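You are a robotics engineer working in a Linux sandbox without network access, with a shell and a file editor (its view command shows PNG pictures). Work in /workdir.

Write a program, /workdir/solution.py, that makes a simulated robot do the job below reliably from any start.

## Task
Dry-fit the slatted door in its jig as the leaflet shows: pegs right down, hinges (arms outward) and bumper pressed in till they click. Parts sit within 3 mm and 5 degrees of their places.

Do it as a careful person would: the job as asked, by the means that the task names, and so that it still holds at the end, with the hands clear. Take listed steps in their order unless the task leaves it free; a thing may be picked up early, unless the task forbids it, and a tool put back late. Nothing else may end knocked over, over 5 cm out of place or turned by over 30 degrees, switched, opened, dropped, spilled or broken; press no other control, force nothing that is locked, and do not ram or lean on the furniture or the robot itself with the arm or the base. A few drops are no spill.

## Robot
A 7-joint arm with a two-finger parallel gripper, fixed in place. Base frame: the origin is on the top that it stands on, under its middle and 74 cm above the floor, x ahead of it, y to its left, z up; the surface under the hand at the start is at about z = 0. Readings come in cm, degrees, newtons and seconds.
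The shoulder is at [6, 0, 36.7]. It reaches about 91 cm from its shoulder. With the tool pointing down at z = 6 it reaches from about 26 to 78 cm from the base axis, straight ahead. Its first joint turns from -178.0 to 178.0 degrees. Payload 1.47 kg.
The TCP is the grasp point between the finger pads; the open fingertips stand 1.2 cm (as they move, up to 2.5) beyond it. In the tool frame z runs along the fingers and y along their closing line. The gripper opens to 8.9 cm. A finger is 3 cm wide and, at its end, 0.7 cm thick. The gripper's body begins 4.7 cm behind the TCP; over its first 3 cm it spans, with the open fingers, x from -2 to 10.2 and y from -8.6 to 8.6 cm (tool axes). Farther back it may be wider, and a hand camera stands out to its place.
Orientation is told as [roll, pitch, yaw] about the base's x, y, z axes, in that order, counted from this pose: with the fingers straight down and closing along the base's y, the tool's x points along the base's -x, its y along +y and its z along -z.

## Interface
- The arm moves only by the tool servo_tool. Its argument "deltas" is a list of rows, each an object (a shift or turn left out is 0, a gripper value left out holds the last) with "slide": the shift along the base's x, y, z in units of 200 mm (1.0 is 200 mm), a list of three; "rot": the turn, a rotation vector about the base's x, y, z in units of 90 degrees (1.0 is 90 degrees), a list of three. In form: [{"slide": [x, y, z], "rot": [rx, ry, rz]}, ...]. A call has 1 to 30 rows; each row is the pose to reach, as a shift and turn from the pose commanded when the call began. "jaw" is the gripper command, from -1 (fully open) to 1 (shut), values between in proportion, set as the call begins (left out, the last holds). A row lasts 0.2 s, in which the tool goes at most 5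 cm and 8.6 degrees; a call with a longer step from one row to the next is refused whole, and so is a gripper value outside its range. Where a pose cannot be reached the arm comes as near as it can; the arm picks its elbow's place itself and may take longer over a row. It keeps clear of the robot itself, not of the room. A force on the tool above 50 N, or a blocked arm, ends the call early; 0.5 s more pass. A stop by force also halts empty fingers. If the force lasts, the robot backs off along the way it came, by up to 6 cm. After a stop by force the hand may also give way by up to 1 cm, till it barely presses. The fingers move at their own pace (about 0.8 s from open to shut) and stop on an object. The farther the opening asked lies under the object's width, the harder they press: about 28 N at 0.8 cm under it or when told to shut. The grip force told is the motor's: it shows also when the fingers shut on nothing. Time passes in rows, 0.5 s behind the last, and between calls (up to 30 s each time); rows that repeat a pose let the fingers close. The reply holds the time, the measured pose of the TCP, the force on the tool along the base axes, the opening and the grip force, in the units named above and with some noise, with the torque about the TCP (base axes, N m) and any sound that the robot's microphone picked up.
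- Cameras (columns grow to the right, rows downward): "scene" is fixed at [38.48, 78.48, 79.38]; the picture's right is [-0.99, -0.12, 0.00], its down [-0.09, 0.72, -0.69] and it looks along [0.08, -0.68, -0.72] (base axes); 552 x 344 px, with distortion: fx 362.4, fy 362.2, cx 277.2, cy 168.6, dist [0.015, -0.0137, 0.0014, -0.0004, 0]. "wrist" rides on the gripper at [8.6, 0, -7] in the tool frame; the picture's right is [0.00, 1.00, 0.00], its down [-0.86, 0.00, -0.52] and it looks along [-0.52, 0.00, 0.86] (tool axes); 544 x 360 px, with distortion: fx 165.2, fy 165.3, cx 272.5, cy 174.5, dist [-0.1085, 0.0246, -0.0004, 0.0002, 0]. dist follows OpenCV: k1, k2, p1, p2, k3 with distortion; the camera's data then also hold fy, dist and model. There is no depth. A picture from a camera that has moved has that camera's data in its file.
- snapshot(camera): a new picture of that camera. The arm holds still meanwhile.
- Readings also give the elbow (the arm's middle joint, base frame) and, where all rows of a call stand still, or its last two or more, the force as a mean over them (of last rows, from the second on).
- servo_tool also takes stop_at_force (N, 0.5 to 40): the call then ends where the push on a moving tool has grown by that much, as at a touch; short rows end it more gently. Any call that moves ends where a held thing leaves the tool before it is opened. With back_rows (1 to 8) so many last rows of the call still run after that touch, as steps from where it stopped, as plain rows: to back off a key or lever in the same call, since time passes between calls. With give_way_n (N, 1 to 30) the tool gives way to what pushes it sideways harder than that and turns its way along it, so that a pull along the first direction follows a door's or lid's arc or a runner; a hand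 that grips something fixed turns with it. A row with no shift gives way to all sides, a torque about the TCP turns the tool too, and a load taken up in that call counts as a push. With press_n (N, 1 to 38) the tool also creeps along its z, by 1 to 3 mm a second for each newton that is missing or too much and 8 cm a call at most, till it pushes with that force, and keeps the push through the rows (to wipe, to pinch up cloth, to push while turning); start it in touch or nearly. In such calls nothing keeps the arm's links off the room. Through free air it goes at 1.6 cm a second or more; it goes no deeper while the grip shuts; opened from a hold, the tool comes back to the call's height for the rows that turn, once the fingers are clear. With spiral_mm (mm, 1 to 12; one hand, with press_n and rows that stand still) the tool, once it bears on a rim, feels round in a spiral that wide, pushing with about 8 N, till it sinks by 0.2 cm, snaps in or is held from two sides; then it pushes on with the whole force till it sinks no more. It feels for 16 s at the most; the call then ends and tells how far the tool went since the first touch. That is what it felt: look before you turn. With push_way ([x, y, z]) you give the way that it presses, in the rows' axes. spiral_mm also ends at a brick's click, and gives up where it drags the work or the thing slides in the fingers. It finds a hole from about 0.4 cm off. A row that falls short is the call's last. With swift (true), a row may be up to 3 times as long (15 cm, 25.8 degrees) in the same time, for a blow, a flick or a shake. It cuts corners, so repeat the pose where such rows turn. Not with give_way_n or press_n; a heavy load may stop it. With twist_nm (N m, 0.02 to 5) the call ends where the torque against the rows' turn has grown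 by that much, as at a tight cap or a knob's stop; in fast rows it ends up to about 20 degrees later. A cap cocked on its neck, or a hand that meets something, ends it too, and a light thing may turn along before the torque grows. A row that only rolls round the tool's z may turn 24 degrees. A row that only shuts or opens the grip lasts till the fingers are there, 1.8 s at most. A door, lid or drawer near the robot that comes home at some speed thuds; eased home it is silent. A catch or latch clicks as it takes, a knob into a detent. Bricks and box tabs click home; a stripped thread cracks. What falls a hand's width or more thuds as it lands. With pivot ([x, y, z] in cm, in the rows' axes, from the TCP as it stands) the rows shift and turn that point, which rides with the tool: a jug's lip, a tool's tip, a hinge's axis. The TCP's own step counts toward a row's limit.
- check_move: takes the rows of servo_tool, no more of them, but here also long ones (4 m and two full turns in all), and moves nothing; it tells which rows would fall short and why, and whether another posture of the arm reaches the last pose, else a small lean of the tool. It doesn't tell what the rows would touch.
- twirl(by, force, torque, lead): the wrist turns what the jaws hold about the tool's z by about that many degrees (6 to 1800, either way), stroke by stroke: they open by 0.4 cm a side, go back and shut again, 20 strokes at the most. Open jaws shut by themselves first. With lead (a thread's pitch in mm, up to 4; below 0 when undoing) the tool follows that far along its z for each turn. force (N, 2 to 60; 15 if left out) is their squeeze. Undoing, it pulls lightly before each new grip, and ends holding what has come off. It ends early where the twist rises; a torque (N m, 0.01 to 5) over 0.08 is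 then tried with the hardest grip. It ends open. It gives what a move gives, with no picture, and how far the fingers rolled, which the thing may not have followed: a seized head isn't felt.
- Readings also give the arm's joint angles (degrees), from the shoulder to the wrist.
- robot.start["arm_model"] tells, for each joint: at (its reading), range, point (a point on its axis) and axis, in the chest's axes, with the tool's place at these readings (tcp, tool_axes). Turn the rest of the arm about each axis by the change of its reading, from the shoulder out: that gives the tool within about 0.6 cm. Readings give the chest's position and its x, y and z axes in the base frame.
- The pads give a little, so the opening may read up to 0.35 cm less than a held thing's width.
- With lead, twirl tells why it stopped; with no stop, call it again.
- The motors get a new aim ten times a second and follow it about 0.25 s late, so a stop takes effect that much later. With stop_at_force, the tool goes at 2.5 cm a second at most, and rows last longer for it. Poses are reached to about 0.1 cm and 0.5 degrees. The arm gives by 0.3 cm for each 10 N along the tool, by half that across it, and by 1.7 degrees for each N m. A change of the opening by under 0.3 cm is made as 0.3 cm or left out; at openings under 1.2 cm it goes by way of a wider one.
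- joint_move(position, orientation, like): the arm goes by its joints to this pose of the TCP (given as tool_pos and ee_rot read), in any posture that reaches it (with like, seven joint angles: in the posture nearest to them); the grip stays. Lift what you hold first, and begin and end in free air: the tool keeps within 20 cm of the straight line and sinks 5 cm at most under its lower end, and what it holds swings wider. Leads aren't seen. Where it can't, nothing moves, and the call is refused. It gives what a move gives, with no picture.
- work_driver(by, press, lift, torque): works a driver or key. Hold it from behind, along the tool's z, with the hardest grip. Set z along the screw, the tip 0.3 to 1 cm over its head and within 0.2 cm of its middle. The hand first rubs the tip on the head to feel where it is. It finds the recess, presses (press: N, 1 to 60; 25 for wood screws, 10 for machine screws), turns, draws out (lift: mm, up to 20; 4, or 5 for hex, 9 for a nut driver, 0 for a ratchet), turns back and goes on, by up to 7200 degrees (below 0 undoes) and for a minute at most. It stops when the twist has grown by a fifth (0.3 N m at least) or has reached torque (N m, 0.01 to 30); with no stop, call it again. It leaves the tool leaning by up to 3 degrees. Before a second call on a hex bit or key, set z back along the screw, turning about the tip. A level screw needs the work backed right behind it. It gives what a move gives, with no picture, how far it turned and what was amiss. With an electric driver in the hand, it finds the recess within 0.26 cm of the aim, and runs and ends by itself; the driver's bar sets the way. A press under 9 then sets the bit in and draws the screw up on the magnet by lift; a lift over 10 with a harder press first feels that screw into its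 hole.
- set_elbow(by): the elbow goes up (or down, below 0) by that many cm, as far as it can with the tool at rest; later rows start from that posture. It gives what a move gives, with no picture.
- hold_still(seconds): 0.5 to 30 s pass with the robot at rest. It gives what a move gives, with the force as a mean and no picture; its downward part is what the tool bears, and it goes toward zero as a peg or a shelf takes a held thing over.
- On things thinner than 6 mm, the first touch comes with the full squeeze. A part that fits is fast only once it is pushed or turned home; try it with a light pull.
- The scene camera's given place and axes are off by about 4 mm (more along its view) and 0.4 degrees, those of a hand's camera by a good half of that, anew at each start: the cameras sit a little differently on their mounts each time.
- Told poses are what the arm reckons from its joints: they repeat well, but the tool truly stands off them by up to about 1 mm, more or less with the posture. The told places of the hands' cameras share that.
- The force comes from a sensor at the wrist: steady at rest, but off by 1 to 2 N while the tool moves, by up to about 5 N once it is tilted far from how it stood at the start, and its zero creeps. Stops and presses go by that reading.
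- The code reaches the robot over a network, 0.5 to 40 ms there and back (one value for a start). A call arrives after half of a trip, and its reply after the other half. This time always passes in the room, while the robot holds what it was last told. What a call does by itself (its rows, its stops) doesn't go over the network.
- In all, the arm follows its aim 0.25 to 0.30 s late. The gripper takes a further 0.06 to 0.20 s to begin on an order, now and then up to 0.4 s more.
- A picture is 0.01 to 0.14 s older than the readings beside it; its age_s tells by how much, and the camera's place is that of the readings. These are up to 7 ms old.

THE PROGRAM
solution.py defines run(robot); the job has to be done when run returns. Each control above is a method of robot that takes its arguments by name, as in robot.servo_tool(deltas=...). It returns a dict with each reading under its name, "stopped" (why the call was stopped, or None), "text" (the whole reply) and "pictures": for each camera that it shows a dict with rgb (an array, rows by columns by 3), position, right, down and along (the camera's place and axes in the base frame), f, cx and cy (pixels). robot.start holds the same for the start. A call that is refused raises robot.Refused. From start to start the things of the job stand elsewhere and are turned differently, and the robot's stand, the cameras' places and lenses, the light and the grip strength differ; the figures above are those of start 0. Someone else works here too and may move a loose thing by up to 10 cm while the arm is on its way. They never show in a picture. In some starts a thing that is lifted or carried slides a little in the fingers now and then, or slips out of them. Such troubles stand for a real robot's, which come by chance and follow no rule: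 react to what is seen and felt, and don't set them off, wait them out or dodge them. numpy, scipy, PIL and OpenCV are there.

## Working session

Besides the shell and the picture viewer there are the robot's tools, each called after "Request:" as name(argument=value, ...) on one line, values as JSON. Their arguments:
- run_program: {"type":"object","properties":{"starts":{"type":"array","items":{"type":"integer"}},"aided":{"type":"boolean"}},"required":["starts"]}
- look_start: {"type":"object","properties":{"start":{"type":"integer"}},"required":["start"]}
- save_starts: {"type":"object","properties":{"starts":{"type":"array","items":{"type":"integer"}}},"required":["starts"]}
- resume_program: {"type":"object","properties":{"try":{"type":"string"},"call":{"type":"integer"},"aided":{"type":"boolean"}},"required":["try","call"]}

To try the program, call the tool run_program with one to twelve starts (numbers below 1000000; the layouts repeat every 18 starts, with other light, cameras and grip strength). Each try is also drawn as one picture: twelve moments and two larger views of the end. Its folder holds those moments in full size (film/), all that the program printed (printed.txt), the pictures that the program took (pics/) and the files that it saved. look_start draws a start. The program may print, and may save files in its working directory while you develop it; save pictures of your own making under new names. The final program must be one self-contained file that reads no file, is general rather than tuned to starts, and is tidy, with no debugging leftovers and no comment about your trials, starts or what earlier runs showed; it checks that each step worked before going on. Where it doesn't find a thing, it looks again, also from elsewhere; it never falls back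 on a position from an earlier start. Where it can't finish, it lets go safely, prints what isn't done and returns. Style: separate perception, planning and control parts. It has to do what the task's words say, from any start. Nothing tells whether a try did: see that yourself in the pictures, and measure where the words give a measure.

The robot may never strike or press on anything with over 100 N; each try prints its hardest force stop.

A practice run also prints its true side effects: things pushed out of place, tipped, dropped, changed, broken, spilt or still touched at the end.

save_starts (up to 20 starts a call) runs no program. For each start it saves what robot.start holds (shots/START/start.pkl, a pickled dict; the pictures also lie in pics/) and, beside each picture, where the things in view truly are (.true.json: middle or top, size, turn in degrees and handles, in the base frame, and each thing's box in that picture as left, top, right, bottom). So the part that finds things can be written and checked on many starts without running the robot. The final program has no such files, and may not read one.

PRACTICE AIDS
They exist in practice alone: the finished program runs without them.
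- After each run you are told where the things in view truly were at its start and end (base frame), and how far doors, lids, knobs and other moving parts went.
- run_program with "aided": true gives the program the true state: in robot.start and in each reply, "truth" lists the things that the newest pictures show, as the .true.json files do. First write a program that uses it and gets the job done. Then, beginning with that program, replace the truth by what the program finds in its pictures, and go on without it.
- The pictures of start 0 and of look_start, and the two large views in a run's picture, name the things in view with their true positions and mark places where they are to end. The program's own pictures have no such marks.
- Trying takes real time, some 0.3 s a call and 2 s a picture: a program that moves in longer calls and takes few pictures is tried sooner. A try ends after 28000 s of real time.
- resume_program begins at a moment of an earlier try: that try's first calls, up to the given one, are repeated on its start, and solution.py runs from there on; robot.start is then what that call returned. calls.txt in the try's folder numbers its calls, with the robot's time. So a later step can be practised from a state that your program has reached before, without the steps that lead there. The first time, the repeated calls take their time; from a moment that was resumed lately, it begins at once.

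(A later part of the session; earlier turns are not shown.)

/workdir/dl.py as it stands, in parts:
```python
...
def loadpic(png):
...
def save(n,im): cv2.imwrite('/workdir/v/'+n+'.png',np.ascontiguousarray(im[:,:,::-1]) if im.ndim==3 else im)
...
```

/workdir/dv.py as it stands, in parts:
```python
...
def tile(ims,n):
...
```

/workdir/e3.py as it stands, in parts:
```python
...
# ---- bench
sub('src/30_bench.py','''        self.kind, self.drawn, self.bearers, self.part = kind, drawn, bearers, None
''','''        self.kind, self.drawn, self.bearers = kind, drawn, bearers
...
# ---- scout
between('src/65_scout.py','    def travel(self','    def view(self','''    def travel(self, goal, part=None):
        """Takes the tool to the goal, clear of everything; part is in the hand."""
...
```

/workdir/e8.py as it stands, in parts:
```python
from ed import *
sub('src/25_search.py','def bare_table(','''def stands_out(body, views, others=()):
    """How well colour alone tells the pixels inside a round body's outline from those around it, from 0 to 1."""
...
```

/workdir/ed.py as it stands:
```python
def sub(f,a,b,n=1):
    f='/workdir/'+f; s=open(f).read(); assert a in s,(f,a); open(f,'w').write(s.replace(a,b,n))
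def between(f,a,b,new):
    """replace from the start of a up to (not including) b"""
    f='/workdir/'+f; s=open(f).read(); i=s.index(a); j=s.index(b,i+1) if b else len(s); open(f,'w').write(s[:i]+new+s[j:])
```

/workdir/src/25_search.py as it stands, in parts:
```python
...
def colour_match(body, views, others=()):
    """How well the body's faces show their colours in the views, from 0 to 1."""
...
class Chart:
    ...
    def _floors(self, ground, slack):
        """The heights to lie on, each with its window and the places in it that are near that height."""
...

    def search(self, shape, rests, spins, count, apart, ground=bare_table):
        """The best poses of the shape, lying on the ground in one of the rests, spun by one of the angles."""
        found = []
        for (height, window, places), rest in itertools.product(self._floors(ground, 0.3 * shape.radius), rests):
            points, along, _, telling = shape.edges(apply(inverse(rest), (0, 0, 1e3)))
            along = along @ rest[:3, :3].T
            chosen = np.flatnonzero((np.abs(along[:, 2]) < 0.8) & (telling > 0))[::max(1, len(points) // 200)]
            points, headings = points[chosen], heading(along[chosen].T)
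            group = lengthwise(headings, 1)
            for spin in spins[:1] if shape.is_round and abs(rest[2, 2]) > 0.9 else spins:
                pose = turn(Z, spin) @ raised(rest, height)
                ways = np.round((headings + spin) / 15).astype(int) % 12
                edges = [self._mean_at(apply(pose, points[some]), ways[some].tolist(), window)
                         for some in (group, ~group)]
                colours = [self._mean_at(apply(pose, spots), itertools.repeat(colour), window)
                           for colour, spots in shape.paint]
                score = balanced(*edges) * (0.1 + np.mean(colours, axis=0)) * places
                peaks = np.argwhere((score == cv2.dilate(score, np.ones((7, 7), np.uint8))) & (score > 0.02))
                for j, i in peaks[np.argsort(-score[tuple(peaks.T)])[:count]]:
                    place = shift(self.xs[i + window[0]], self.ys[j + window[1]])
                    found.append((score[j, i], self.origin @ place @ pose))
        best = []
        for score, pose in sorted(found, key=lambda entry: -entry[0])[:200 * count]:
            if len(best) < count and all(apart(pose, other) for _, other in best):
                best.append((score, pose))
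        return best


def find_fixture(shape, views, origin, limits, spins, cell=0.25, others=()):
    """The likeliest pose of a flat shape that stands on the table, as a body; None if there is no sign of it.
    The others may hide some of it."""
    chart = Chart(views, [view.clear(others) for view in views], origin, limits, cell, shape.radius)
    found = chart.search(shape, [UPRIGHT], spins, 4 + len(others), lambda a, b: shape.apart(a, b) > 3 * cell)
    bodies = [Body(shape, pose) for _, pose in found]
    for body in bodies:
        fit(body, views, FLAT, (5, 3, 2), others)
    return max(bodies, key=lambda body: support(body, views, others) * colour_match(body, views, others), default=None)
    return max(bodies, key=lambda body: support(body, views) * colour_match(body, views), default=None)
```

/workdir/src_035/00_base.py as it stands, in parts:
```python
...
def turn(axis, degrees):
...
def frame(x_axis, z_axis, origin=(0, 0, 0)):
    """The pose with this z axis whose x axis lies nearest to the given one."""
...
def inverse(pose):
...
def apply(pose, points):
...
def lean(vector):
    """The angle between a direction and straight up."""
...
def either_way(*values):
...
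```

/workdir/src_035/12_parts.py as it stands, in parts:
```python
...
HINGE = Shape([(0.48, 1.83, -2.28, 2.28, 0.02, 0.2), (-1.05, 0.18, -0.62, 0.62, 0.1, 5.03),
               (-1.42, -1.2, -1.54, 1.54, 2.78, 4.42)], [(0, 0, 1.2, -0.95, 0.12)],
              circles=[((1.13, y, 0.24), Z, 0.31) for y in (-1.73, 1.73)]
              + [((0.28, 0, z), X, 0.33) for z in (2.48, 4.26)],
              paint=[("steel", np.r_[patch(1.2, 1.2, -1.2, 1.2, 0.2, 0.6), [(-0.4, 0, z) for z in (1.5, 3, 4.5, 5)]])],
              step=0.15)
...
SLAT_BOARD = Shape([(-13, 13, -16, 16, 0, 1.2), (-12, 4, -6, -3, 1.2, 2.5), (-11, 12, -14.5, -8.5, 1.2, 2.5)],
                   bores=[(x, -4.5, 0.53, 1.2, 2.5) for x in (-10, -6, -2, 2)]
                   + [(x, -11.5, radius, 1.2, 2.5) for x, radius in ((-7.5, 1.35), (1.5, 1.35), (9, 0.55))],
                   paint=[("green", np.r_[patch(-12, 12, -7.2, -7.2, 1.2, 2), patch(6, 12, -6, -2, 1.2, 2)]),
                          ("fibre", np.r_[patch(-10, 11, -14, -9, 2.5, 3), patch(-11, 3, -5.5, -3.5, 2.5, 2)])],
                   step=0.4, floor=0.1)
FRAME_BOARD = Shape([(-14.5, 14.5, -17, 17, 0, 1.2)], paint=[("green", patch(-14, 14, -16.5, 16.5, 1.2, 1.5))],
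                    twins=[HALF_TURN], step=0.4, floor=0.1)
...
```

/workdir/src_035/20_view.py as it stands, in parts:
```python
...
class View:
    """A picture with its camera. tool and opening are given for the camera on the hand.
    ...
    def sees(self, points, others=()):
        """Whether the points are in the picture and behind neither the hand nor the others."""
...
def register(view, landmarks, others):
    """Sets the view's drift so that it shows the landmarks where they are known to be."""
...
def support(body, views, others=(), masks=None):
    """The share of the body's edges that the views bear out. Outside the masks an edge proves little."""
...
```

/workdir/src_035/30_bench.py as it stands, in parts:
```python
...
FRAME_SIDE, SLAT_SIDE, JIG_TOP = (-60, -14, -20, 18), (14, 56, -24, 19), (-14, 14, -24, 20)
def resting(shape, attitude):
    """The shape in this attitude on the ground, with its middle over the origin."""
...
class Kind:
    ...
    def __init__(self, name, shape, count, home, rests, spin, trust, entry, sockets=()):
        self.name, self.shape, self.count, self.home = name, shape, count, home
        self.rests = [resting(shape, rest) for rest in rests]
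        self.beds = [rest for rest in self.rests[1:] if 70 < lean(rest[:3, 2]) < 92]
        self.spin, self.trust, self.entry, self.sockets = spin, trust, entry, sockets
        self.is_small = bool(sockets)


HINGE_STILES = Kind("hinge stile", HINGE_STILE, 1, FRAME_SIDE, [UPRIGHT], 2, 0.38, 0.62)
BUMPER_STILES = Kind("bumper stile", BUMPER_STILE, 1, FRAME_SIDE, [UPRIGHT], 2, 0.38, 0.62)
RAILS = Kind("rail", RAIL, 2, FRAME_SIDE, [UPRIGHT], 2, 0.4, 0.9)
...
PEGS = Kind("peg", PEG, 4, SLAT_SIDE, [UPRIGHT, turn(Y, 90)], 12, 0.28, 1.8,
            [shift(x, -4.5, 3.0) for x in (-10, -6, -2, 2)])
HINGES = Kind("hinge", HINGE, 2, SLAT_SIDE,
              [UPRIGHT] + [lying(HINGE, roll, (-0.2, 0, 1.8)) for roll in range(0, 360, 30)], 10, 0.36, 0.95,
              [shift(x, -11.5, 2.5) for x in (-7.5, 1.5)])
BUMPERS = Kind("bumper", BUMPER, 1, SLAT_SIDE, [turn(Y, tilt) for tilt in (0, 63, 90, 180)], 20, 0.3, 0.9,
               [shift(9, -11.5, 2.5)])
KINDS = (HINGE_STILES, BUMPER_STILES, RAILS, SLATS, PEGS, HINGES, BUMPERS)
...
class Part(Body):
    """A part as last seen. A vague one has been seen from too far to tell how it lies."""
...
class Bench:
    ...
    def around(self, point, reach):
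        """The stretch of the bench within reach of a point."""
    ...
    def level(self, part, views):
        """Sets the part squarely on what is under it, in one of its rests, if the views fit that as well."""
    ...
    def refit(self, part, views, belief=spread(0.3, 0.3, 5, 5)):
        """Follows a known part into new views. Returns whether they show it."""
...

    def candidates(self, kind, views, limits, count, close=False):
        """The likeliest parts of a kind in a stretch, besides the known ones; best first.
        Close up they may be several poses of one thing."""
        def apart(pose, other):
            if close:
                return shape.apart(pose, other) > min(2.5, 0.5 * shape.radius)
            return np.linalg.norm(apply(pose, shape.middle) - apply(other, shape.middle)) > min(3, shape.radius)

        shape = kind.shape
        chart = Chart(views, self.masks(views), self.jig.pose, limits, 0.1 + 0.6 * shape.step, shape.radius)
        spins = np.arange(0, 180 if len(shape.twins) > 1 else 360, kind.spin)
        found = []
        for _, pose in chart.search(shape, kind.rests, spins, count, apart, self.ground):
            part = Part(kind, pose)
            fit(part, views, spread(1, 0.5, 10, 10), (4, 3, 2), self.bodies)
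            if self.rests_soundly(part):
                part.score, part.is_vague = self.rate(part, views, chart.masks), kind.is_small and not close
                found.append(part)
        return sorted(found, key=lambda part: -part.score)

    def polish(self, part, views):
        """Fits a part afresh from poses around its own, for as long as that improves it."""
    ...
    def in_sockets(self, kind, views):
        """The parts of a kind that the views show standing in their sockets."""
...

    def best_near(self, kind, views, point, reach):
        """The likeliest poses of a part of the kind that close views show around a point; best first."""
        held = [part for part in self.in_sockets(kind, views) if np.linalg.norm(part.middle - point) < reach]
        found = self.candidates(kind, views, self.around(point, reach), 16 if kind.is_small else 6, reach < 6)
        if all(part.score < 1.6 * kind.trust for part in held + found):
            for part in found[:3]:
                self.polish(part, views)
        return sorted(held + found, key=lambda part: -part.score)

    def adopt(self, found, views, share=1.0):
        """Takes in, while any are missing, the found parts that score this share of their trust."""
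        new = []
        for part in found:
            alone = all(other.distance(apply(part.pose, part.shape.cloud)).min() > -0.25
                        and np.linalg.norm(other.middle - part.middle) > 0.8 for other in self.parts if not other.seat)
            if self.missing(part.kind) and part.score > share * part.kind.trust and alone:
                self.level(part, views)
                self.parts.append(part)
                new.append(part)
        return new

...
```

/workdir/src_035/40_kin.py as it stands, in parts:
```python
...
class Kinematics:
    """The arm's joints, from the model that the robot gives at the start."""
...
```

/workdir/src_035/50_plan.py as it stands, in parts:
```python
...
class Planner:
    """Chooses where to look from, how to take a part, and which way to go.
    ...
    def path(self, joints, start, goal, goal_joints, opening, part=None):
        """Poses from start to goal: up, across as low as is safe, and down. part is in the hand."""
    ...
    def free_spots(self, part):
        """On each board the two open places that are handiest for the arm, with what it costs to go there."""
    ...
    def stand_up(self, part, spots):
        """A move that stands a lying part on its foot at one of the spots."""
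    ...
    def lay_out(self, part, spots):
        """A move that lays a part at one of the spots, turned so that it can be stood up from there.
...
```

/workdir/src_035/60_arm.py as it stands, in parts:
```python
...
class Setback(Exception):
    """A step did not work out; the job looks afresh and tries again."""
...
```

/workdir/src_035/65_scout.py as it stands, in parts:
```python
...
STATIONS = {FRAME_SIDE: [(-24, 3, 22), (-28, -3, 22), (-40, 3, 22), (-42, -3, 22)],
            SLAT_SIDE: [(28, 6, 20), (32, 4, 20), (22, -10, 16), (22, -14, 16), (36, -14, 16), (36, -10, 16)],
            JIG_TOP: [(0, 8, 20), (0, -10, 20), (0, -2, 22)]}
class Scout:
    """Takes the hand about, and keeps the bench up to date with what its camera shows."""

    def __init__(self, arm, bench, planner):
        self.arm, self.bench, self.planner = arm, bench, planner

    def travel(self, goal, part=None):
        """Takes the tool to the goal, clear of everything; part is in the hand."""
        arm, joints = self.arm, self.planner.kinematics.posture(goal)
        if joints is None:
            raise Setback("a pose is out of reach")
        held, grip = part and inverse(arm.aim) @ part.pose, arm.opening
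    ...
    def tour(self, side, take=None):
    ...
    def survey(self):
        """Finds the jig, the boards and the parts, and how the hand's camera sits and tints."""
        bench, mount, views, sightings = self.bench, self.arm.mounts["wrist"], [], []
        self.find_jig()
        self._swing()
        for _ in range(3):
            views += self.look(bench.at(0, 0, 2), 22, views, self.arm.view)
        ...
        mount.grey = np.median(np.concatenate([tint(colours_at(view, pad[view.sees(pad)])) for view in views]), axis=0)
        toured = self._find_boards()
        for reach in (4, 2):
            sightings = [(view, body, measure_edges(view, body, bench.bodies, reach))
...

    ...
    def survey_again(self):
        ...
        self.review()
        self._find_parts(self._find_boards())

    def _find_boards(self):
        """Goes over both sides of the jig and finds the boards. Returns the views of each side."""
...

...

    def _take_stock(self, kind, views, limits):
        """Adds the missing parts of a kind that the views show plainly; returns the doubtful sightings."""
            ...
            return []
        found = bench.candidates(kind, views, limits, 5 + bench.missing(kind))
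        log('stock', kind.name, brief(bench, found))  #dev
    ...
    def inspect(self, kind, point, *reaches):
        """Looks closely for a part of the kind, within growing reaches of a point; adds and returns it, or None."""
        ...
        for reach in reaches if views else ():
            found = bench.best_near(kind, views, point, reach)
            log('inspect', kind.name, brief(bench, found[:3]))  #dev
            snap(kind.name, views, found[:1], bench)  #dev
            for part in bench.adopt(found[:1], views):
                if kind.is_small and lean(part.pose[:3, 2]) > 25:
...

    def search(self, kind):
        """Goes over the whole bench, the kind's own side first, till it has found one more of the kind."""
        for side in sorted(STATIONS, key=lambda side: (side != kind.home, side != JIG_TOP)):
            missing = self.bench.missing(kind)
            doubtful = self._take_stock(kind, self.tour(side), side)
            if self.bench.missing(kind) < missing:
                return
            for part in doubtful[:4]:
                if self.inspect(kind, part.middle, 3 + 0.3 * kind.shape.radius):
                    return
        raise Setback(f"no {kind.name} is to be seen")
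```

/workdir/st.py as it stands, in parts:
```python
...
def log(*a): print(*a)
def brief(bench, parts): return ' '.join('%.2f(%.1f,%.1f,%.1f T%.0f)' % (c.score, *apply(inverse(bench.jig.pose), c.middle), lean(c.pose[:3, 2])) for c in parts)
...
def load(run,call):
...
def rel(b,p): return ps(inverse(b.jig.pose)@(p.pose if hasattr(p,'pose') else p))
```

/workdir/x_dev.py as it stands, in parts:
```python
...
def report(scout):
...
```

```bash
cd /workdir; python3 - <<'EOF'
from ed import *
sub('src/25_search.py','    return max(bodies, key=lambda body: support(body, views) * colour_match(body, views), default=None)\n','')
sub('src/25_search.py','4 + len(others), lambda a, b','8 if others else 4, lambda a, b')
# boards
sub('src/65_scout.py','''        toured = self._find_boards()
        for reach''','''        toured = self._tour_boards()
        for reach''')
sub('src/65_scout.py','self._find_parts(self._find_boards())','self._find_parts(self._tour_boards())')
between('src/65_scout.py','    def _find_boards(self):','    def _take_stock','''    def _tour_boards(self):
        """Goes over both sides of the jig, forgets the loose parts and finds the boards. Returns each side's views."""
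        toured = {side: self.tour(side, self.arm.view) for side in (SLAT_SIDE, FRAME_SIDE)}
        self.bench.parts = [part for part in self.bench.parts if part.seat]
        for shape, side in ((SLAT_BOARD, SLAT_SIDE), (FRAME_BOARD, FRAME_SIDE)):
            self._find_board(shape, toured[side])
        return toured

    def _find_board(self, shape, views):
        bench, x = self.bench, 30 if shape is SLAT_BOARD else -32
        board = find_fixture(shape, views, bench.origin, (x - 11, x + 11, -11, 11), np.arange(-12, 13, 2),
                             others=[bench.jig, *bench.parts])
        bench.boards = [each for each in (*bench.boards, board) if each and (each is board or each.shape is not shape)]

    def _find_parts(self, toured):
        """The stiles and rails hide most of their board's edges, so it is found afresh once they are known."""
        bench = self.bench
        for view in sum(toured.values(), []):
            register(view, bench.landmarks, bench.bodies)
        for kind in (HINGE_STILES, BUMPER_STILES, RAILS):
            self._take_stock(kind, toured[FRAME_SIDE], FRAME_SIDE)
        self._find_board(FRAME_BOARD, toured[FRAME_SIDE])
        for kind in KINDS:
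            self._take_stock(kind, toured[kind.home], kind.home)
        report(self)  #dev

''')
# leaning parts
sub('src/30_bench.py','''        self.spin, self.trust''','''        self.leanings = [resting(shape, turn(Y, tip) @ rest) for rest in self.rests[1:] for tip in either_way(22)]
        self.spin, self.trust''')
sub('src/30_bench.py','def candidates(self, kind, views, limits, count, close=False):','def candidates(self, kind, views, limits, count, close=False, rests=None):')
sub('src/30_bench.py','chart.search(shape, kind.rests, spins','chart.search(shape, rests or kind.rests, spins')
between('src/30_bench.py','    def best_near(','    def adopt(','''    def best_near(self, kind, views, point, reach):
        """The likeliest poses of a part of the kind that close views show around a point; best first.
        A small part that does not show in any of its rests may lean on something."""
        found = [part for part in self.in_sockets(kind, views) if np.linalg.norm(part.middle - point) < reach]
        limits, close = self.around(point, reach), reach < 6
        for rests in (kind.rests, kind.leanings) if kind.is_small and close else (kind.rests,):
            more = self.candidates(kind, views, limits, 16 if kind.is_small else 6, close, rests)
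            found += more
            if all(part.score < 1.6 * kind.trust for part in found):
                for part in more[:3]:
                    self.polish(part, views)
            if any(part.score > 1.2 * kind.trust for part in found):
                break
        return sorted(found, key=lambda part: -part.score)

''')
EOF
grep -n "def either_way" -A4 src/*.py
cat > t42.py <<'EOF'
from st import *
run='035_start130'
b,V,f=load(run,1641); true=f[0].pose; print(rel(b,f[0]))
tm=f[0].middle; boards=b.boards
for fn in sorted(glob.glob('runs/%s/s*_hinge.jpg'%run)):
    c=int(os.path.basename(fn)[1:5])
    if not 480<c<1645: continue
    b,V,f=load(run,c); b.boards=boards
    aim=np.mean([v.eye for v in V],0)
    if not all(v.sees(tm[None])[0] for v in V[:2]) or np.linalg.norm((aim-tm)[:2])>10: continue
    t=time.time(); r=b.best_near(HINGES,V,tm+(1,1,0),3.5)
    p=Part(HINGES,true); b.refit(p,V)
    print(c,'%.1f'%np.linalg.norm((aim-tm)[:2]),brief(b,f),'|',brief(b,r[:3]),'| true',brief(b,[p]),'%.0fs'%(time.time()-t))
EOF
python3 t42.py
```

```text
src/00_base.py:99:def either_way(*values):
src/00_base.py-100-    return sorted({sign * value for value in values for sign in (1, -1)})
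src/00_base.py-101-
src/00_base.py-102-
src/00_base.py-103-def wrap(degrees):
[-13.35 6.38 4.36 | 154.27 -63.55 174.95]
489 4.3 0.00(-15.3,6.4,2.0 T99) | 0.41(-15.0,7.4,3.7 T113) 0.41(-15.0,7.4,3.7 T113) 0.28(-14.8,6.1,2.5 T82) | true 0.49(-15.0,7.4,3.7 T113) 13s
669 4.7 0.00(-14.0,3.1,4.5 T7) | 0.23(-14.9,5.1,3.5 T102) 0.22(-14.0,4.0,4.0 T127) 0.21(-14.1,5.0,4.0 T109) | true 0.54(-15.0,7.4,3.7 T113) 12s
734 4.6 0.00(-13.8,1.6,4.0 T83) | 0.22(-13.7,2.5,2.7 T77) 0.20(-14.7,5.2,2.1 T117) 0.20(-14.7,6.7,4.2 T99) | true 0.52(-15.0,7.4,3.7 T113) 12s
883 1.8 0.00(-15.6,6.5,2.0 T99) | 0.45(-15.0,7.4,3.7 T113) 0.30(-15.0,6.8,3.2 T113) 0.20(-14.9,6.6,2.3 T108) | true 0.54(-15.0,7.4,3.7 T114) 8s
1018 3.6 0.00(-15.5,6.2,1.9 T90) | 0.27(-15.6,6.5,1.7 T91) 0.26(-14.8,6.2,2.7 T121) 0.23(-14.7,6.1,3.0 T85) | true 0.48(-15.0,7.5,3.7 T114) 12s
1036 6.6 0.00(-15.5,10.4,1.6 T98) | 0.34(-14.9,6.7,3.1 T122) 0.34(-14.8,6.6,2.9 T122) 0.32(-14.8,6.5,3.1 T113) | true 0.51(-15.0,7.5,3.7 T113) 13s
1130 7.0 0.00(-16.7,14.9,2.1 T84) | 0.43(-15.0,7.5,3.7 T114) 0.31(-15.1,7.2,1.9 T82) 0.29(-14.0,7.3,4.1 T102) | true 0.47(-15.0,7.5,3.7 T114) 13s
1162 1.8 0.00(-15.6,5.2,2.3 T102) | 0.27(-15.7,5.3,2.1 T99) 0.25(-15.7,5.1,2.6 T100) 0.25(-15.5,5.2,2.1 T99) | true 0.48(-15.0,7.4,3.7 T113) 13s
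1641 2.9 0.00(-15.0,7.4,3.7 T114) | 0.43(-15.0,7.4,3.8 T115) 0.28(-14.4,7.3,2.3 T117) 0.26(-14.6,6.5,2.9 T123) | true 0.50(-15.0,7.4,3.8 T114) 13s
```

```bash
cd /workdir; cat > t43.py <<'EOF'
from st import *
run='035_start130'
b,V,f=load(run,1641); true=f[0].pose
L=inverse(b.jig.pose)@true
c=apply(L,HINGE.cloud); print(c[c[:,2].argsort()[:3]])
for n,R in (('rest',HINGES.rests),('lean',HINGES.leanings)):
    for r in R:
        a=np.degrees(np.arccos(np.clip(r[2,:3]@L[2,:3],-1,1)))
        if a<30: print(n,'%.0f'%a,'T%.0f'%lean(r[:3,2]),'%.2f'%apply(r,HINGE.middle)[2])
print([round(lean(r[:3,2])) for r in HINGES.rests], HINGE.radius)
EOF
python3 t43.py
```

```text
[[-16.81632438   7.22248665   1.0144996 ]
 [-16.61112009   7.60229454   1.09957113]
 [-16.50256393   7.01611719   1.17901716]]
rest 29 T87 1.58
lean 22 T100 2.56
lean 12 T109 2.31
[0, 108, 108, 108, 99, 84, 78, 87, 78, 84, 99, 108, 108] 4.096233025598031
```

```bash
cd /workdir; python3 - <<'EOF'
from ed import *
sub('src/25_search.py','''    def search(self, shape, rests, spins, count, apart, ground=bare_table):
        """The best poses of the shape, lying on the ground in one of the rests, spun by one of the angles."""''','''    def search(self, shape, rests, spins, count, apart, ground=bare_table, overhang=0.3):
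        """The best poses of the shape, lying on the ground in one of the rests, spun by one of the angles.
        Its middle may be off the ground that bears it by the share overhang of its radius."""''')
sub('src/25_search.py','''        for (height, window, places), rest in itertools.product(self._floors(ground, 0.3 * shape.radius), rests):''','''        for (height, window, places), rest in itertools.product(self._floors(ground, overhang * shape.radius), rests):''')
sub('src/30_bench.py','close=False, rests=None):','close=False, leaning=False):')
sub('src/30_bench.py','''        for _, pose in chart.search(shape, rests or kind.rests, spins, count, apart, self.ground):''','''        rests, overhang = (kind.leanings, 0.75) if leaning else (kind.rests, 0.3)
        for _, pose in chart.search(shape, rests, spins, count, apart, self.ground, overhang):''')
sub('src/30_bench.py','''        for rests in (kind.rests, kind.leanings) if kind.is_small and close else (kind.rests,):
            more = self.candidates(kind, views, limits, 16 if kind.is_small else 6, close, rests)''','''        for leaning in (False, True) if kind.is_small and close else (False,):
            more = self.candidates(kind, views, limits, 16 if kind.is_small else 6, close, leaning)''')
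EOF
python3 t42.py
```

```text
[-13.35 6.38 4.36 | 154.27 -63.55 174.95]
489 4.3 0.00(-15.3,6.4,2.0 T99) | 0.41(-15.0,7.4,3.7 T113) 0.41(-15.0,7.4,3.7 T113) 0.28(-14.8,6.1,2.5 T82) | true 0.49(-15.0,7.4,3.7 T113) 12s
669 4.7 0.00(-14.0,3.1,4.5 T7) | 0.46(-15.0,7.4,3.7 T113) 0.23(-14.9,5.1,3.5 T102) 0.22(-14.0,4.0,4.0 T127) | true 0.54(-15.0,7.4,3.7 T113) 13s
734 4.6 0.00(-13.8,1.6,4.0 T83) | 0.43(-15.0,7.4,3.7 T113) 0.42(-15.0,7.4,3.7 T113) 0.22(-13.7,2.5,2.7 T77) | true 0.52(-15.0,7.4,3.7 T113) 13s
883 1.8 0.00(-15.6,6.5,2.0 T99) | 0.45(-15.0,7.4,3.7 T113) 0.30(-15.0,6.8,3.2 T113) 0.20(-14.9,6.6,2.3 T108) | true 0.54(-15.0,7.4,3.7 T114) 8s
1018 3.6 0.00(-15.5,6.2,1.9 T90) | 0.28(-14.9,7.0,2.7 T98) 0.27(-15.6,6.5,1.7 T91) 0.26(-14.8,6.2,2.7 T121) | true 0.48(-15.0,7.5,3.7 T114) 12s
1036 6.6 0.00(-15.5,10.4,1.6 T98) | 0.45(-15.0,7.4,3.7 T114) 0.34(-14.9,6.7,3.1 T122) 0.34(-14.8,6.6,2.9 T122) | true 0.51(-15.0,7.5,3.7 T113) 13s
1130 7.0 0.00(-16.7,14.9,2.1 T84) | 0.43(-15.0,7.5,3.7 T114) 0.31(-15.1,7.2,1.9 T82) 0.29(-14.0,7.3,4.1 T102) | true 0.47(-15.0,7.5,3.7 T114) 12s
1162 1.8 0.00(-15.6,5.2,2.3 T102) | 0.42(-15.0,7.4,3.7 T113) 0.42(-15.0,7.4,3.7 T113) 0.27(-15.7,5.3,2.1 T99) | true 0.48(-15.0,7.4,3.7 T113) 15s
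1641 2.9 0.00(-15.0,7.4,3.7 T114) | 0.45(-15.0,7.4,3.7 T113) 0.45(-15.0,7.4,3.7 T113) 0.26(-14.6,6.5,2.9 T123) | true 0.50(-15.0,7.4,3.8 T114) 14s
```

```bash
cd /workdir; python3 - <<'EOF'
from ed import *
sub('src/30_bench.py','if kind.is_small and close else (False,):','if kind.is_small and reach < 5 else (False,):')
sub('src/65_scout.py','''        self.arm, self.bench, self.planner = arm, bench, planner

    def travel''','''        self.arm, self.bench, self.planner = arm, bench, planner
        self.blanks = []

    def travel''')
sub('src/65_scout.py','''    """Takes the hand about, and keeps the bench up to date with what its camera shows."""
''','''    """Takes the hand about, and keeps the bench up to date with what its camera shows.
    blanks are the sightings that a close look has not borne out."""
''')
sub('src/65_scout.py','''            found = bench.best_near(kind, views, point, reach)
''','''            found = bench.best_near(kind, views, point, reach)
            if kind.is_small and found and found[0].is_vague and found[0].score < kind.trust:
                found = bench.best_near(kind, views, found[0].middle, 3.5)
''')
between('src/65_scout.py','    def search(self, kind):',None,'''    def search(self, kind):
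        """Goes over the whole bench, the kind's own side first, till it has found one more of the kind."""
        def promise(part):
            return part.score / 2 ** sum(blank.kind is kind and np.linalg.norm(blank.middle - part.middle) < 4
                                         for blank in self.blanks)

        for side in sorted(STATIONS, key=lambda side: (side != kind.home, side != JIG_TOP)):
            missing = self.bench.missing(kind)
            doubtful = self._take_stock(kind, self.tour(side), side, 12)
            if self.bench.missing(kind) < missing:
                return
            for _ in doubtful[:4]:
                part = max(doubtful, key=promise)
                doubtful.remove(part)
                if self.inspect(kind, part.middle, 3 + 0.3 * kind.shape.radius):
                    return
                self.blanks.append(part)
        raise Setback(f"no {kind.name} is to be seen")


''')
sub('src/65_scout.py','def _take_stock(self, kind, views, limits):','def _take_stock(self, kind, views, limits, spare=5):')
sub('src/65_scout.py','5 + bench.missing(kind))','spare + bench.missing(kind))')
EOF
cat > t44.py <<'EOF'
from st import *
import itertools
jobs=[]
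for run,kind,lo,hi,stepn in [('035_start130',HINGES,600,1625,3),('033_start1010',BUMPERS,44,44,1),('033_start1012',BUMPERS,36,36,1),('033_start1030',BUMPERS,37,37,1)]:
    fns=[fn for fn in sorted(glob.glob('runs/%s/s*_%s.jpg'%(run,kind.name))) if lo<=int(os.path.basename(fn)[1:5])<=hi][::stepn]
    for fn in fns:
        c=int(os.path.basename(fn)[1:5]); b,V,f=load(run,c)
        if not f: continue
        if run=='035_start130': b.boards=load(run,1641)[0].boards
        out=[]
        for k in (HINGES,PEGS,BUMPERS):
            if k is BUMPERS: b.parts=[p for p in b.parts if p.kind is not BUMPERS]
            r=b.best_near(k,V,f[0].middle,3.5 if k is not HINGES else 4.2); out.append(brief(b,r[:1]))
        print(run,c,*out,flush=True)
EOF
timeout 570 python3 t44.py
```

```text
035_start130 609 0.24(50.0,-25.2,2.8 T103) 0.00(50.2,-25.2,0.6 T95) 0.11(52.5,-22.8,1.0 T32)
035_start130 638 0.15(15.7,-13.9,2.7 T2) 0.09(11.6,-9.8,4.0 T95) 0.17(13.1,-9.8,2.9 T32)
035_start130 678 0.20(-9.0,-24.3,1.8 T103) 0.08(-11.8,-24.1,1.5 T110) 0.12(-9.0,-22.6,0.6 T71)
035_start130 717 0.21(-60.5,5.0,1.4 T81) 0.01(-60.1,8.4,0.4 T90) 0.18(-63.5,7.3,1.1 T92)
035_start130 762 0.30(25.2,-23.7,1.0 T104) 0.12(24.7,-24.0,1.2 T111) 0.13(28.1,-22.7,1.0 T160)
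035_start130 790 0.21(35.5,-24.2,2.2 T99) 0.13(34.7,-24.6,1.0 T125) 0.17(32.8,-21.6,0.5 T25)
035_start130 826 0.20(4.6,-23.9,1.5 T93)  0.14(-1.4,-20.8,0.5 T70)
035_start130 864 0.24(-61.5,3.2,2.0 T89) 0.01(-60.0,0.7,0.8 T114) 0.21(-62.8,6.0,1.2 T27)
035_start130 912 0.22(53.9,-29.2,2.0 T91) 0.08(47.3,-23.3,0.5 T96) 0.12(48.2,-23.0,0.8 T69)
035_start130 941 0.21(40.4,-23.5,1.9 T100) 0.01(43.2,-23.9,1.0 T68) 0.12(43.1,-21.5,1.0 T36)
035_start130 980 0.15(13.9,17.2,2.7 T101) 0.06(12.2,16.1,2.3 T95) 0.15(9.1,18.9,1.7 T39)
035_start130 1018 0.41(-15.0,7.5,3.7 T114) 0.16(-12.4,7.9,3.2 T103) 0.21(-14.9,9.2,1.7 T64)
035_start130 1064 0.24(24.7,-24.0,1.7 T109) 0.12(24.6,-24.0,1.2 T67) 0.13(27.6,-22.6,0.7 T83)
035_start130 1093 0.22(44.4,-24.6,2.2 T97) 0.06(44.0,-23.1,1.9 T3) 0.14(40.2,-20.9,0.6 T72)
035_start130 1130 0.19(-15.2,10.9,1.9 T88) 0.06(-14.5,11.4,2.9 T83) 0.15(-16.8,12.0,2.0 T167)
035_start130 1171 0.24(-59.4,18.2,2.4 T103) 0.01(-60.1,11.7,0.4 T93) 0.12(-56.1,16.7,0.6 T108)
035_start130 1256 0.26(62.5,-13.2,2.5 T102) 0.01(60.8,-9.1,1.3 T75) 0.13(55.8,-9.4,1.1 T37)
035_start130 1293 0.18(6.4,17.2,4.2 T87) 0.08(2.8,15.2,5.3 T160) 0.19(10.4,16.7,3.0 T55)
035_start130 1321 0.26(7.8,-23.5,1.7 T75)  0.12(6.8,-21.4,0.5 T65)
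035_start130 1359 0.22(-61.3,6.6,1.7 T87) 0.01(-60.2,3.5,0.3 T88) 0.29(-63.0,6.0,1.2 T38)
035_start130 1407 0.22(32.5,-23.6,1.4 T75) 0.11(36.6,-23.4,1.4 T136) 0.11(34.0,-22.4,1.0 T38)
035_start130 1445 0.25(16.7,-24.0,0.9 T99) 0.13(17.4,-26.9,1.2 T67) 0.14(13.6,-21.1,1.1 T84)
035_start130 1473 0.23(1.3,-24.9,2.6 T113) 0.02(-4.4,-18.9,1.9 T20) 0.14(-0.3,-19.5,0.5 T73)
035_start130 1511 0.23(-61.3,7.2,1.9 T92) 0.01(-61.5,10.3,1.0 T88) 0.16(-58.4,5.4,0.9 T64)
035_start130 1556 0.22(18.8,-24.5,2.6 T95) 0.12(22.2,-23.7,0.8 T61) 0.12(24.6,-22.6,0.8 T31)
035_start130 1592 0.21(13.2,-21.2,2.1 T138) 0.17(10.3,-16.4,3.5 T87) 0.16(11.1,-17.2,3.0 T63)
035_start130 1619 0.21(7.4,-23.9,1.9 T103) 0.16(11.8,-23.1,0.9 T114) 0.13(7.6,-22.2,1.3 T43)
033_start1010 44 0.21(37.2,-21.6,1.2 T96) 0.16(40.2,-14.7,2.0 T85) 0.68(39.2,-21.4,0.7 T87)
```

```bash
cd /workdir; awk '$1>=1767 && $1<=1982' runs/035_start130/log.txt | grep -v "  push" | cut -c1-220; cat > t45.py <<'EOF'
from st import *
run='035_start130'
ims=[]
for fn in sorted(glob.glob('runs/%s/s*_bumper.jpg'%run)):
    c=int(os.path.basename(fn)[1:5])
    if 1800<c<1960:
        im=cv2.imread(fn)[:,:,::-1]; ims.append(cv2.resize(im,(900,300))); print(c,end=' ')
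save('o',tile(ims,2))
EOF
python3 t45.py
```

```text
1767 inspect bumper 0.61(37.1,1.8,1.9 T80) 0.41(37.5,1.7,2.0 T176) 0.27(37.3,1.7,2.2 T60)
1767 TURN bumper 3.25 [39.35 1.82 3.87 | -179.8 -64.0 -178.3] [35.70 3.11 4.36 | -180.0 26.1 135.0]
1773 last look bumper 0.87 moved 0.08 0.5
1776 gripped 1.51 of 1.56 [-0.08  1.35 -2.97] off 0.05 0.36
1779 SETBACK the bumper slipped out
1792 inspect bumper 0.08(33.7,-1.7,1.8 T64) 0.06(34.2,-1.8,2.5 T58) 0.06(34.1,-1.7,2.0 T91)
1792 inspect bumper 0.11(44.1,14.5,1.2 T65) 0.11(43.5,12.4,2.0 T1) 0.10(42.9,10.4,2.0 T5)
1806 elbow [ 41.  34.  10. 109.  -9.  38. -78.] [ 50.  33.   0. 109.   0.  37. -85.] 58.21 58.29092475555639
1811 stock bumper 0.12(15.4,0.4,0.9 T64) 0.12(15.8,4.9,1.0 T64) 0.11(16.5,2.9,1.8 T4) 0.10(15.5,-2.5,0.5 T64) 0.06(15.2,3.0,0.7 T63)
1822 inspect bumper 0.44(14.9,2.8,0.8 T88) 0.31(14.9,3.1,1.1 T49) 0.27(14.7,3.6,0.7 T71)
1829 raked [37.49 17.95 3.85 | -179.9 0.0 45.1] [37.53 17.95 2.76 | 180.0 -0.0 45.0] [2.40296335 2.40536216 0.        ] [-0.8  1.  -2.5] None
1841 inspect bumper 0.53(14.9,2.9,0.7 T86) 0.52(14.9,2.9,0.7 T86) 0.26(14.5,3.2,0.7 T66)
1841 TURN bumper 8.23 [15.37 2.78 3.69 | 176.0 18.0 -167.6] [23.10 6.68 4.67 | -180.0 -0.1 -92.9]
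1845 last look bumper 0.00 moved 0.00 0.0
1845 SETBACK the bumper is not as it was seen
1855 inspect bumper 0.47(14.9,2.9,0.7 T91) 0.47(14.9,2.9,0.7 T91) 0.31(14.8,2.9,0.4 T35)
1862 raked [41.61 22.04 3.87 | -179.8 -0.1 45.1] [41.61 22.04 2.66 | 180.0 0.0 45.1] [-2.40296335 -2.40536216  0.        ] [-1.1  1.1 -2.8] None
1873 elbow [ 39.  30. -12. 127.  14.  24. 150.] [ 26.  29.   0. 127.   0.  23. 160.] 59.5 59.7106931554086
1875 inspect bumper 0.47(14.9,2.9,0.7 T86) 0.30(14.9,3.1,0.8 T43) 0.30(14.9,3.1,0.8 T46)
1883 raked [37.44 17.85 3.85 | -179.9 0.1 44.9] [37.50 17.93 2.69 | 180.0 0.0 45.1] [2.40296335 2.40536216 0.        ] [-1.   1.  -2.8] None
1895 inspect bumper 0.43(14.9,2.9,0.7 T86) 0.42(14.9,2.9,0.7 T87) 0.25(14.4,2.7,0.5 T88)
1903 raked [38.91 19.88 2.71 | 179.8 0.1 44.9] [41.39 22.29 2.69 | 180.0 0.0 45.0] [-2.40296335 -2.40536216  0.        ] [-1.1  1.  -2.8] None
1915 inspect bumper 0.51(14.9,5.9,0.6 T87) 0.27(14.9,6.2,0.9 T58) 0.24(14.9,6.4,0.7 T166)
1923 raked [37.49 18.48 2.60 | 179.9 0.0 45.0] [35.13 15.98 2.62 | 180.0 -0.0 45.0] [2.40296335 2.40536216 0.        ] [-1.1  0.9 -2.8] None
1935 inspect bumper 0.49(14.8,2.9,0.7 T86) 0.49(14.7,2.9,0.7 T87) 0.34(14.7,3.0,0.4 T39)
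1943 raked [39.73 20.51 2.62 | 180.0 -0.2 45.1] [37.34 18.06 2.70 | 180.0 -0.0 45.1] [2.40296335 2.40536216 0.        ] [-1.1  0.4 -2.9] None
1955 inspect bumper 0.53(14.8,-0.1,0.8 T88) 0.23(14.9,-0.4,0.8 T57) 0.20(14.8,0.0,0.7 T93)
1955 TURN bumper 8.42 [15.20 -0.14 3.76 | -180.0 -18.0 -1.5] [37.09 0.47 4.67 | -180.0 -0.1 -87.6]
1960 last look bumper 0.41 moved 0.02 1.7
1963 gripped 1.99 of 1.84 [-1.52  0.54 -2.8 ] off 0.08 0.10
1967   slid? 0.26 0.35 [-0.67 0.02 0.34 | -0.0 6.0 0.0]
1967 in hand 0.35 [-0.67 0.02 0.34 | -0.0 6.0 0.0] drift 0.02 0.03 jig 0.19
1969   lowered True [0.03 0.02 -0.40 | -0.0 -0.1 0.1] [-1.3  0.6 -2.5] [-0.18, -0.15, -0.02]
1982 inspect bumper 0.62(37.0,1.7,1.9 T76) 0.35(37.4,1.7,2.0 T174) 0.29(37.2,1.6,1.9 T53)
1982 TURN bumper 3.26 [39.23 1.76 3.87 | -179.8 -64.0 -177.9] [35.70 3.11 4.36 | -180.0 26.1 135.0]
1822 1841 1855 1875 1895 1915 1935 1955 
```

View /workdir/v/o.png

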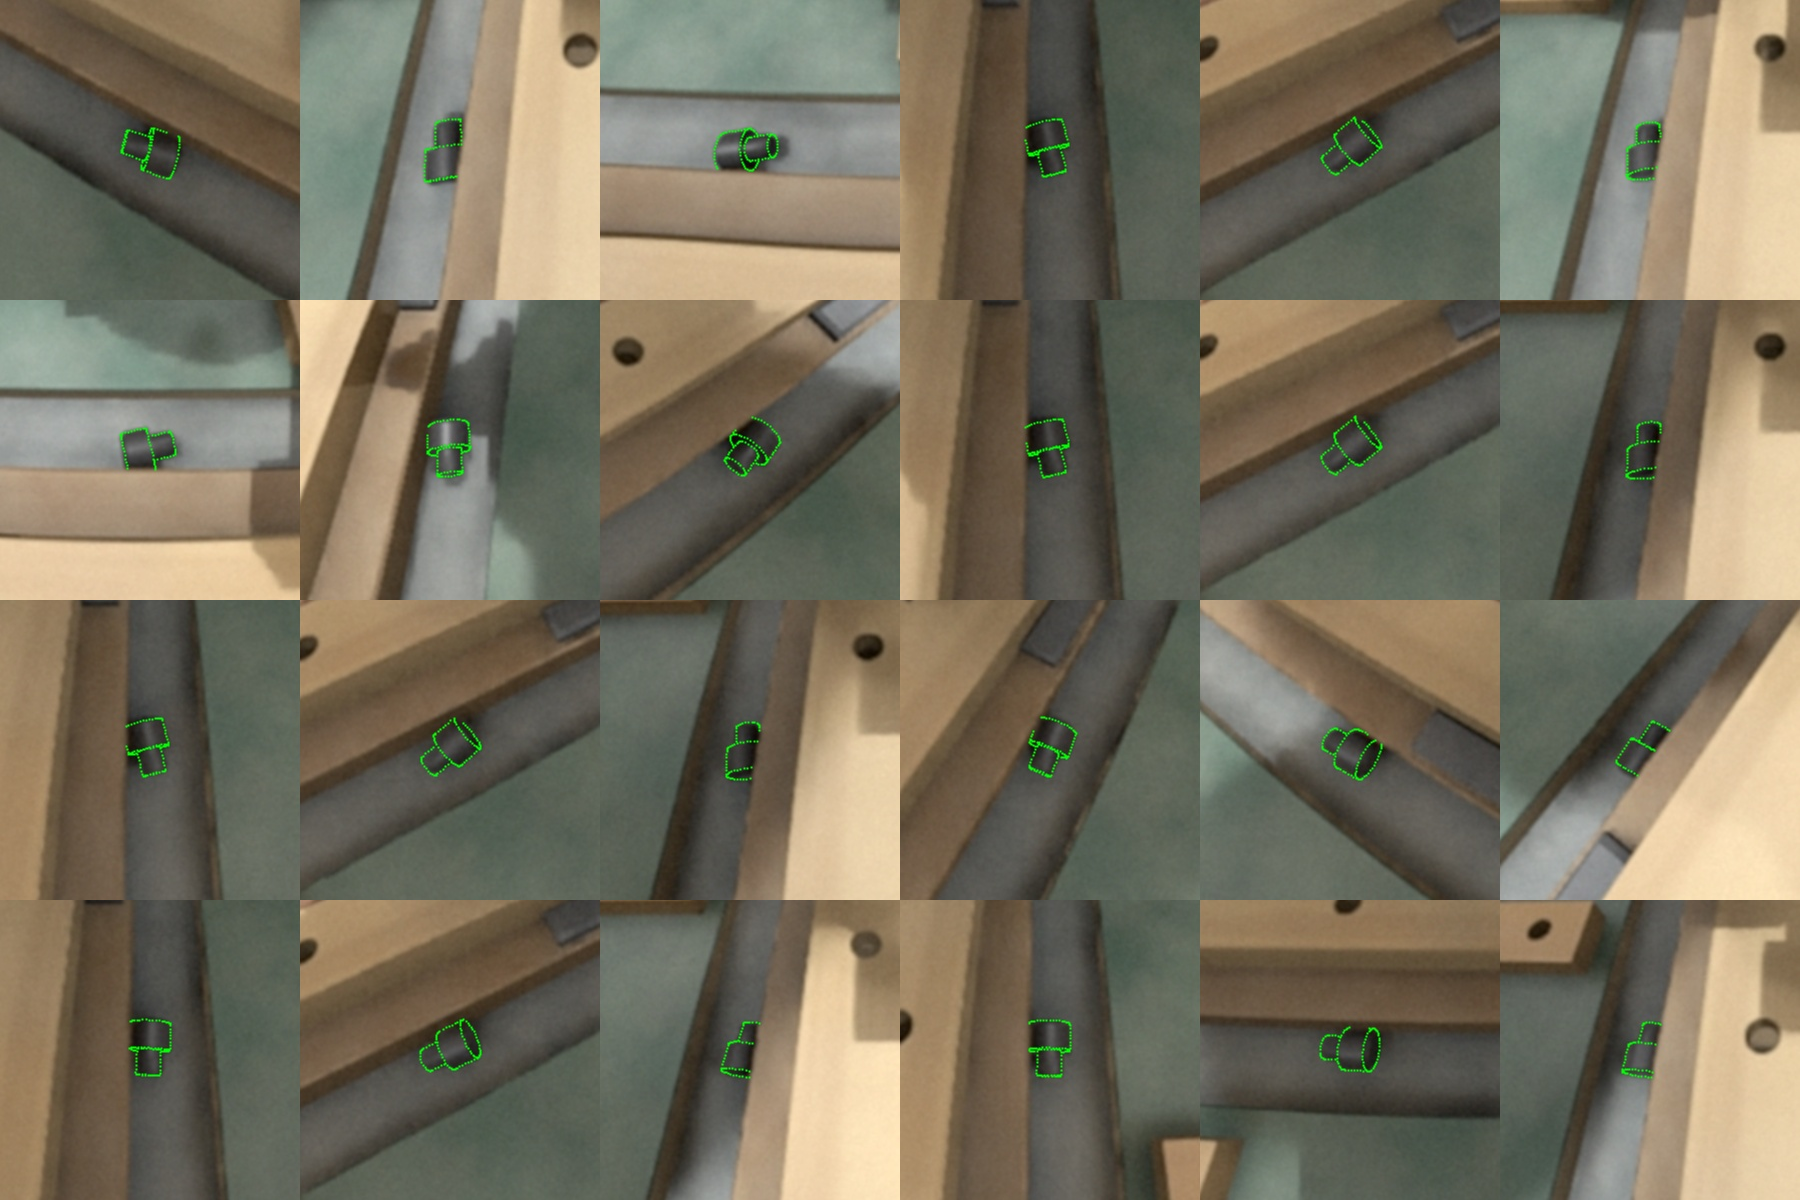

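```bash
cd /workdir; cat cov.py | head -40; cat > t46.py <<'EOF'
from st import *
run='035_start130'
start=pickle.load(open('shots/4/start.pkl','rb'))
def stances(rolls):
    def f(self,part):
        axis = part.pose[:3, 2]
        return [(frame(-Z, axis, part.place) @ twin @ turn(Z, roll), abs(roll) / 20) for twin in part.shape.twins for roll in either_way(*rolls)]
    return f
for c in (1822,1841,1855,1875,1895,1915,1935,1955):
    b,V,f=load(run,c); p=f[0]; b.parts.append(p); b.level(p,V)
    out=[]
    for rolls in ((0,18,36),(0,12,24,36),(0,9,18,27,36,45)):
        pl=Planner(Kinematics(start),b); Planner.stances=stances(rolls)
        t=time.time(); spots=pl.free_spots(p); m=pl.stand_up(p,spots) or pl.lay_out(p,spots)
        out.append('%s %.0fs'%(m and '%.1f w%.2f'%(m.cost,m.grasp.width),time.time()-t))
    print(c,rel(b,p),p.is_level,out,flush=True)
EOF
timeout 550 python3 t46.py
```

```text
from st import *
def setup(run,call,start):
    b,V,F=load(run,call)
    st=pickle.load(open('shots/%d/start.pkl'%start,'rb'))
    return b,Planner(Kinematics(st),b)
def sample(b,kind,rng,region,rest=None,roll_on=0.6):
    while True:
        x,y=rng.uniform(*region[:2]),rng.uniform(*region[2:])
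        r=rest if rest is not None else kind.rests[-1 if kind is PEGS else rng.integers(1,3)]
        local=shift(x,y)@turn(Z,rng.uniform(0,360))@r
        h=b.ground(np.array([[x,y]]))[0]
        p=Part(kind,b.jig.pose@raised(local,h))
        room=lambda: b.room(apply(p.pose,p.shape.cloud)+0.1*Z,[p]).min()
        if room()<0.02 or room()>0.2: continue
        if rest is None and rng.random()<roll_on and kind.shape.is_round:
            d=unit(np.cross(p.pose[:3,2],Z))*0.05
            for _ in range(120):
                old=p.pose; p.pose=shift(*d)@old
                if room()<0.02 or b.ground(apply(inverse(b.jig.pose),p.middle)[None,:2])[0]!=h or apply(inverse(b.jig.pose),p.middle)[1]<-20: p.pose=old; break
        return p
def trial(b,pl,p):
    b.parts.append(p); t=time.time()
    spots=pl.free_spots(p); m=pl.stand_up(p,spots); how='S'
    if not m: m=pl.lay_out(p,spots); how='L' if m else '-'
    if not m and hasattr(pl,'rake'):
        if pl.rake(p): how='R'
    b.parts.remove(p)
    return how,m,time.time()-t
if __name__=='__main__':
    run,call,start,kn,n=sys.argv[1],int(sys.argv[2]),int(sys.argv[3]),sys.argv[4],int(sys.argv[5])
    b,pl=setup(run,call,start); kind={k.name:k for k in KINDS}[kn]
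    b.parts=[p for p in b.parts if p.seat or p.kind is not kind]
    rng=np.random.default_rng(1)
    for name,region,rest in [('slat side',(15,44,-20,15),None),('door',(-13,14,-19,17),None)]+([('head',(15,44,-20,15),kind.rests[3])] if kind is BUMPERS else []):
        o='';T=0;bad=[]
        for i in range(n):
            p=sample(b,kind,rng,region,rest); how,m,t=trial(b,pl,p); o+=how; T+=t
            if how=='-': bad.append('(%.1f,%.1f,%.1f h%.0f)'%(*apply(inverse(b.jig.pose),p.middle),heading((inverse(b.jig.pose)@p.pose)[:3,2])))
        print(name,o,'%.1fs'%(T/n),' '.join(bad[:8]),flush=True)Traceback (most recent call last):
  File "/workdir/t46.py", line 10, in <module>
    b,V,f=load(run,c); p=f[0]; b.parts.append(p); b.level(p,V)
          ~~~~^^^^^^^
  File "/workdir/st.py", line 21, in load
    w=View(loadpic(pm[v['call']]),m,v['tool'],v['opening']); w.drift=v['drift']; V.append(w)
                   ~~^^^^^^^^^^^
KeyError: 1814
```

```bash
cd /workdir; r=runs/035_start130; ls $r/pics/*.png | wc -l; grep -c snapshot $r/calls.txt; sed -n '1808,1824p' $r/calls.txt; ls $r/pics | sort -n | tail -3; grep -n "refused\|Refused" $r/calls.txt | head
```

```text
529
527
1808 4132.8 s hold_still
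1809 4132.8 s snapshot
1810 4139.3 s servo_tool
1811 4140.4 s hold_still
1812 4140.4 s snapshot
1813 4147.3 s servo_tool
1814 4153.9 s servo_tool
1815 4154.8 s servo_tool
1816 4155.8 s hold_still
1817 4155.9 s snapshot
1818 4161.0 s servo_tool
1819 4162.0 s hold_still
1820 4162.1 s snapshot
1821 4187.1 s servo_tool
1822 4188.9 s servo_tool
1823 4189.9 s hold_still
1824 4189.9 s snapshot
2123_wrist.png
2126_wrist.json
2126_wrist.png
```

```bash
cd /workdir; python3 - <<'EOF'
from ed import *
sub('st.py',"""        w=View(loadpic(pm[v['call']])""","""        off=next(k for k in (0,sum(1 for l in open(run+'/log.txt') if 'no swing' in l and int(l.split()[0])<=v['call'])) if all(u['call']-k in pm for u in s['views']))
        w=View(loadpic(pm[v['call']-off])""")
EOF
timeout 570 python3 t46.py
```

```text
1822 [14.93 2.79 0.75 | -0.06 88.43 101.36] False ['None 10s', '7.8 w1.84 44s', 'None 22s']
1841 [14.95 2.82 0.72 | -24.27 85.81 79.33] False ['8.2 w1.84 38s', 'None 12s', '8.2 w1.84 63s']
1855 [14.93 2.82 0.66 | -125.23 88.82 -22.08] False ['None 8s', 'None 13s', 'None 16s']
1875 [14.93 2.80 0.68 | -67.50 80.50 34.66] False ['None 8s', 'None 11s', 'None 18s']
1895 [14.91 2.80 0.67 | 3.38 85.92 106.49] False ['None 8s', 'None 11s', 'None 17s']
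1915 [14.89 5.88 0.62 | -0.83 87.46 96.19] False ['None 13s', 'None 11s', 'None 16s']
1935 [14.76 2.84 0.70 | -31.83 85.90 55.28] False ['None 8s', '7.8 w1.84 41s', 'None 16s']
1955 [14.80 -0.19 0.78 | -49.99 90.00 38.46] True ['8.4 w1.84 27s', '7.6 w1.84 40s', '8.4 w1.84 76s']
```

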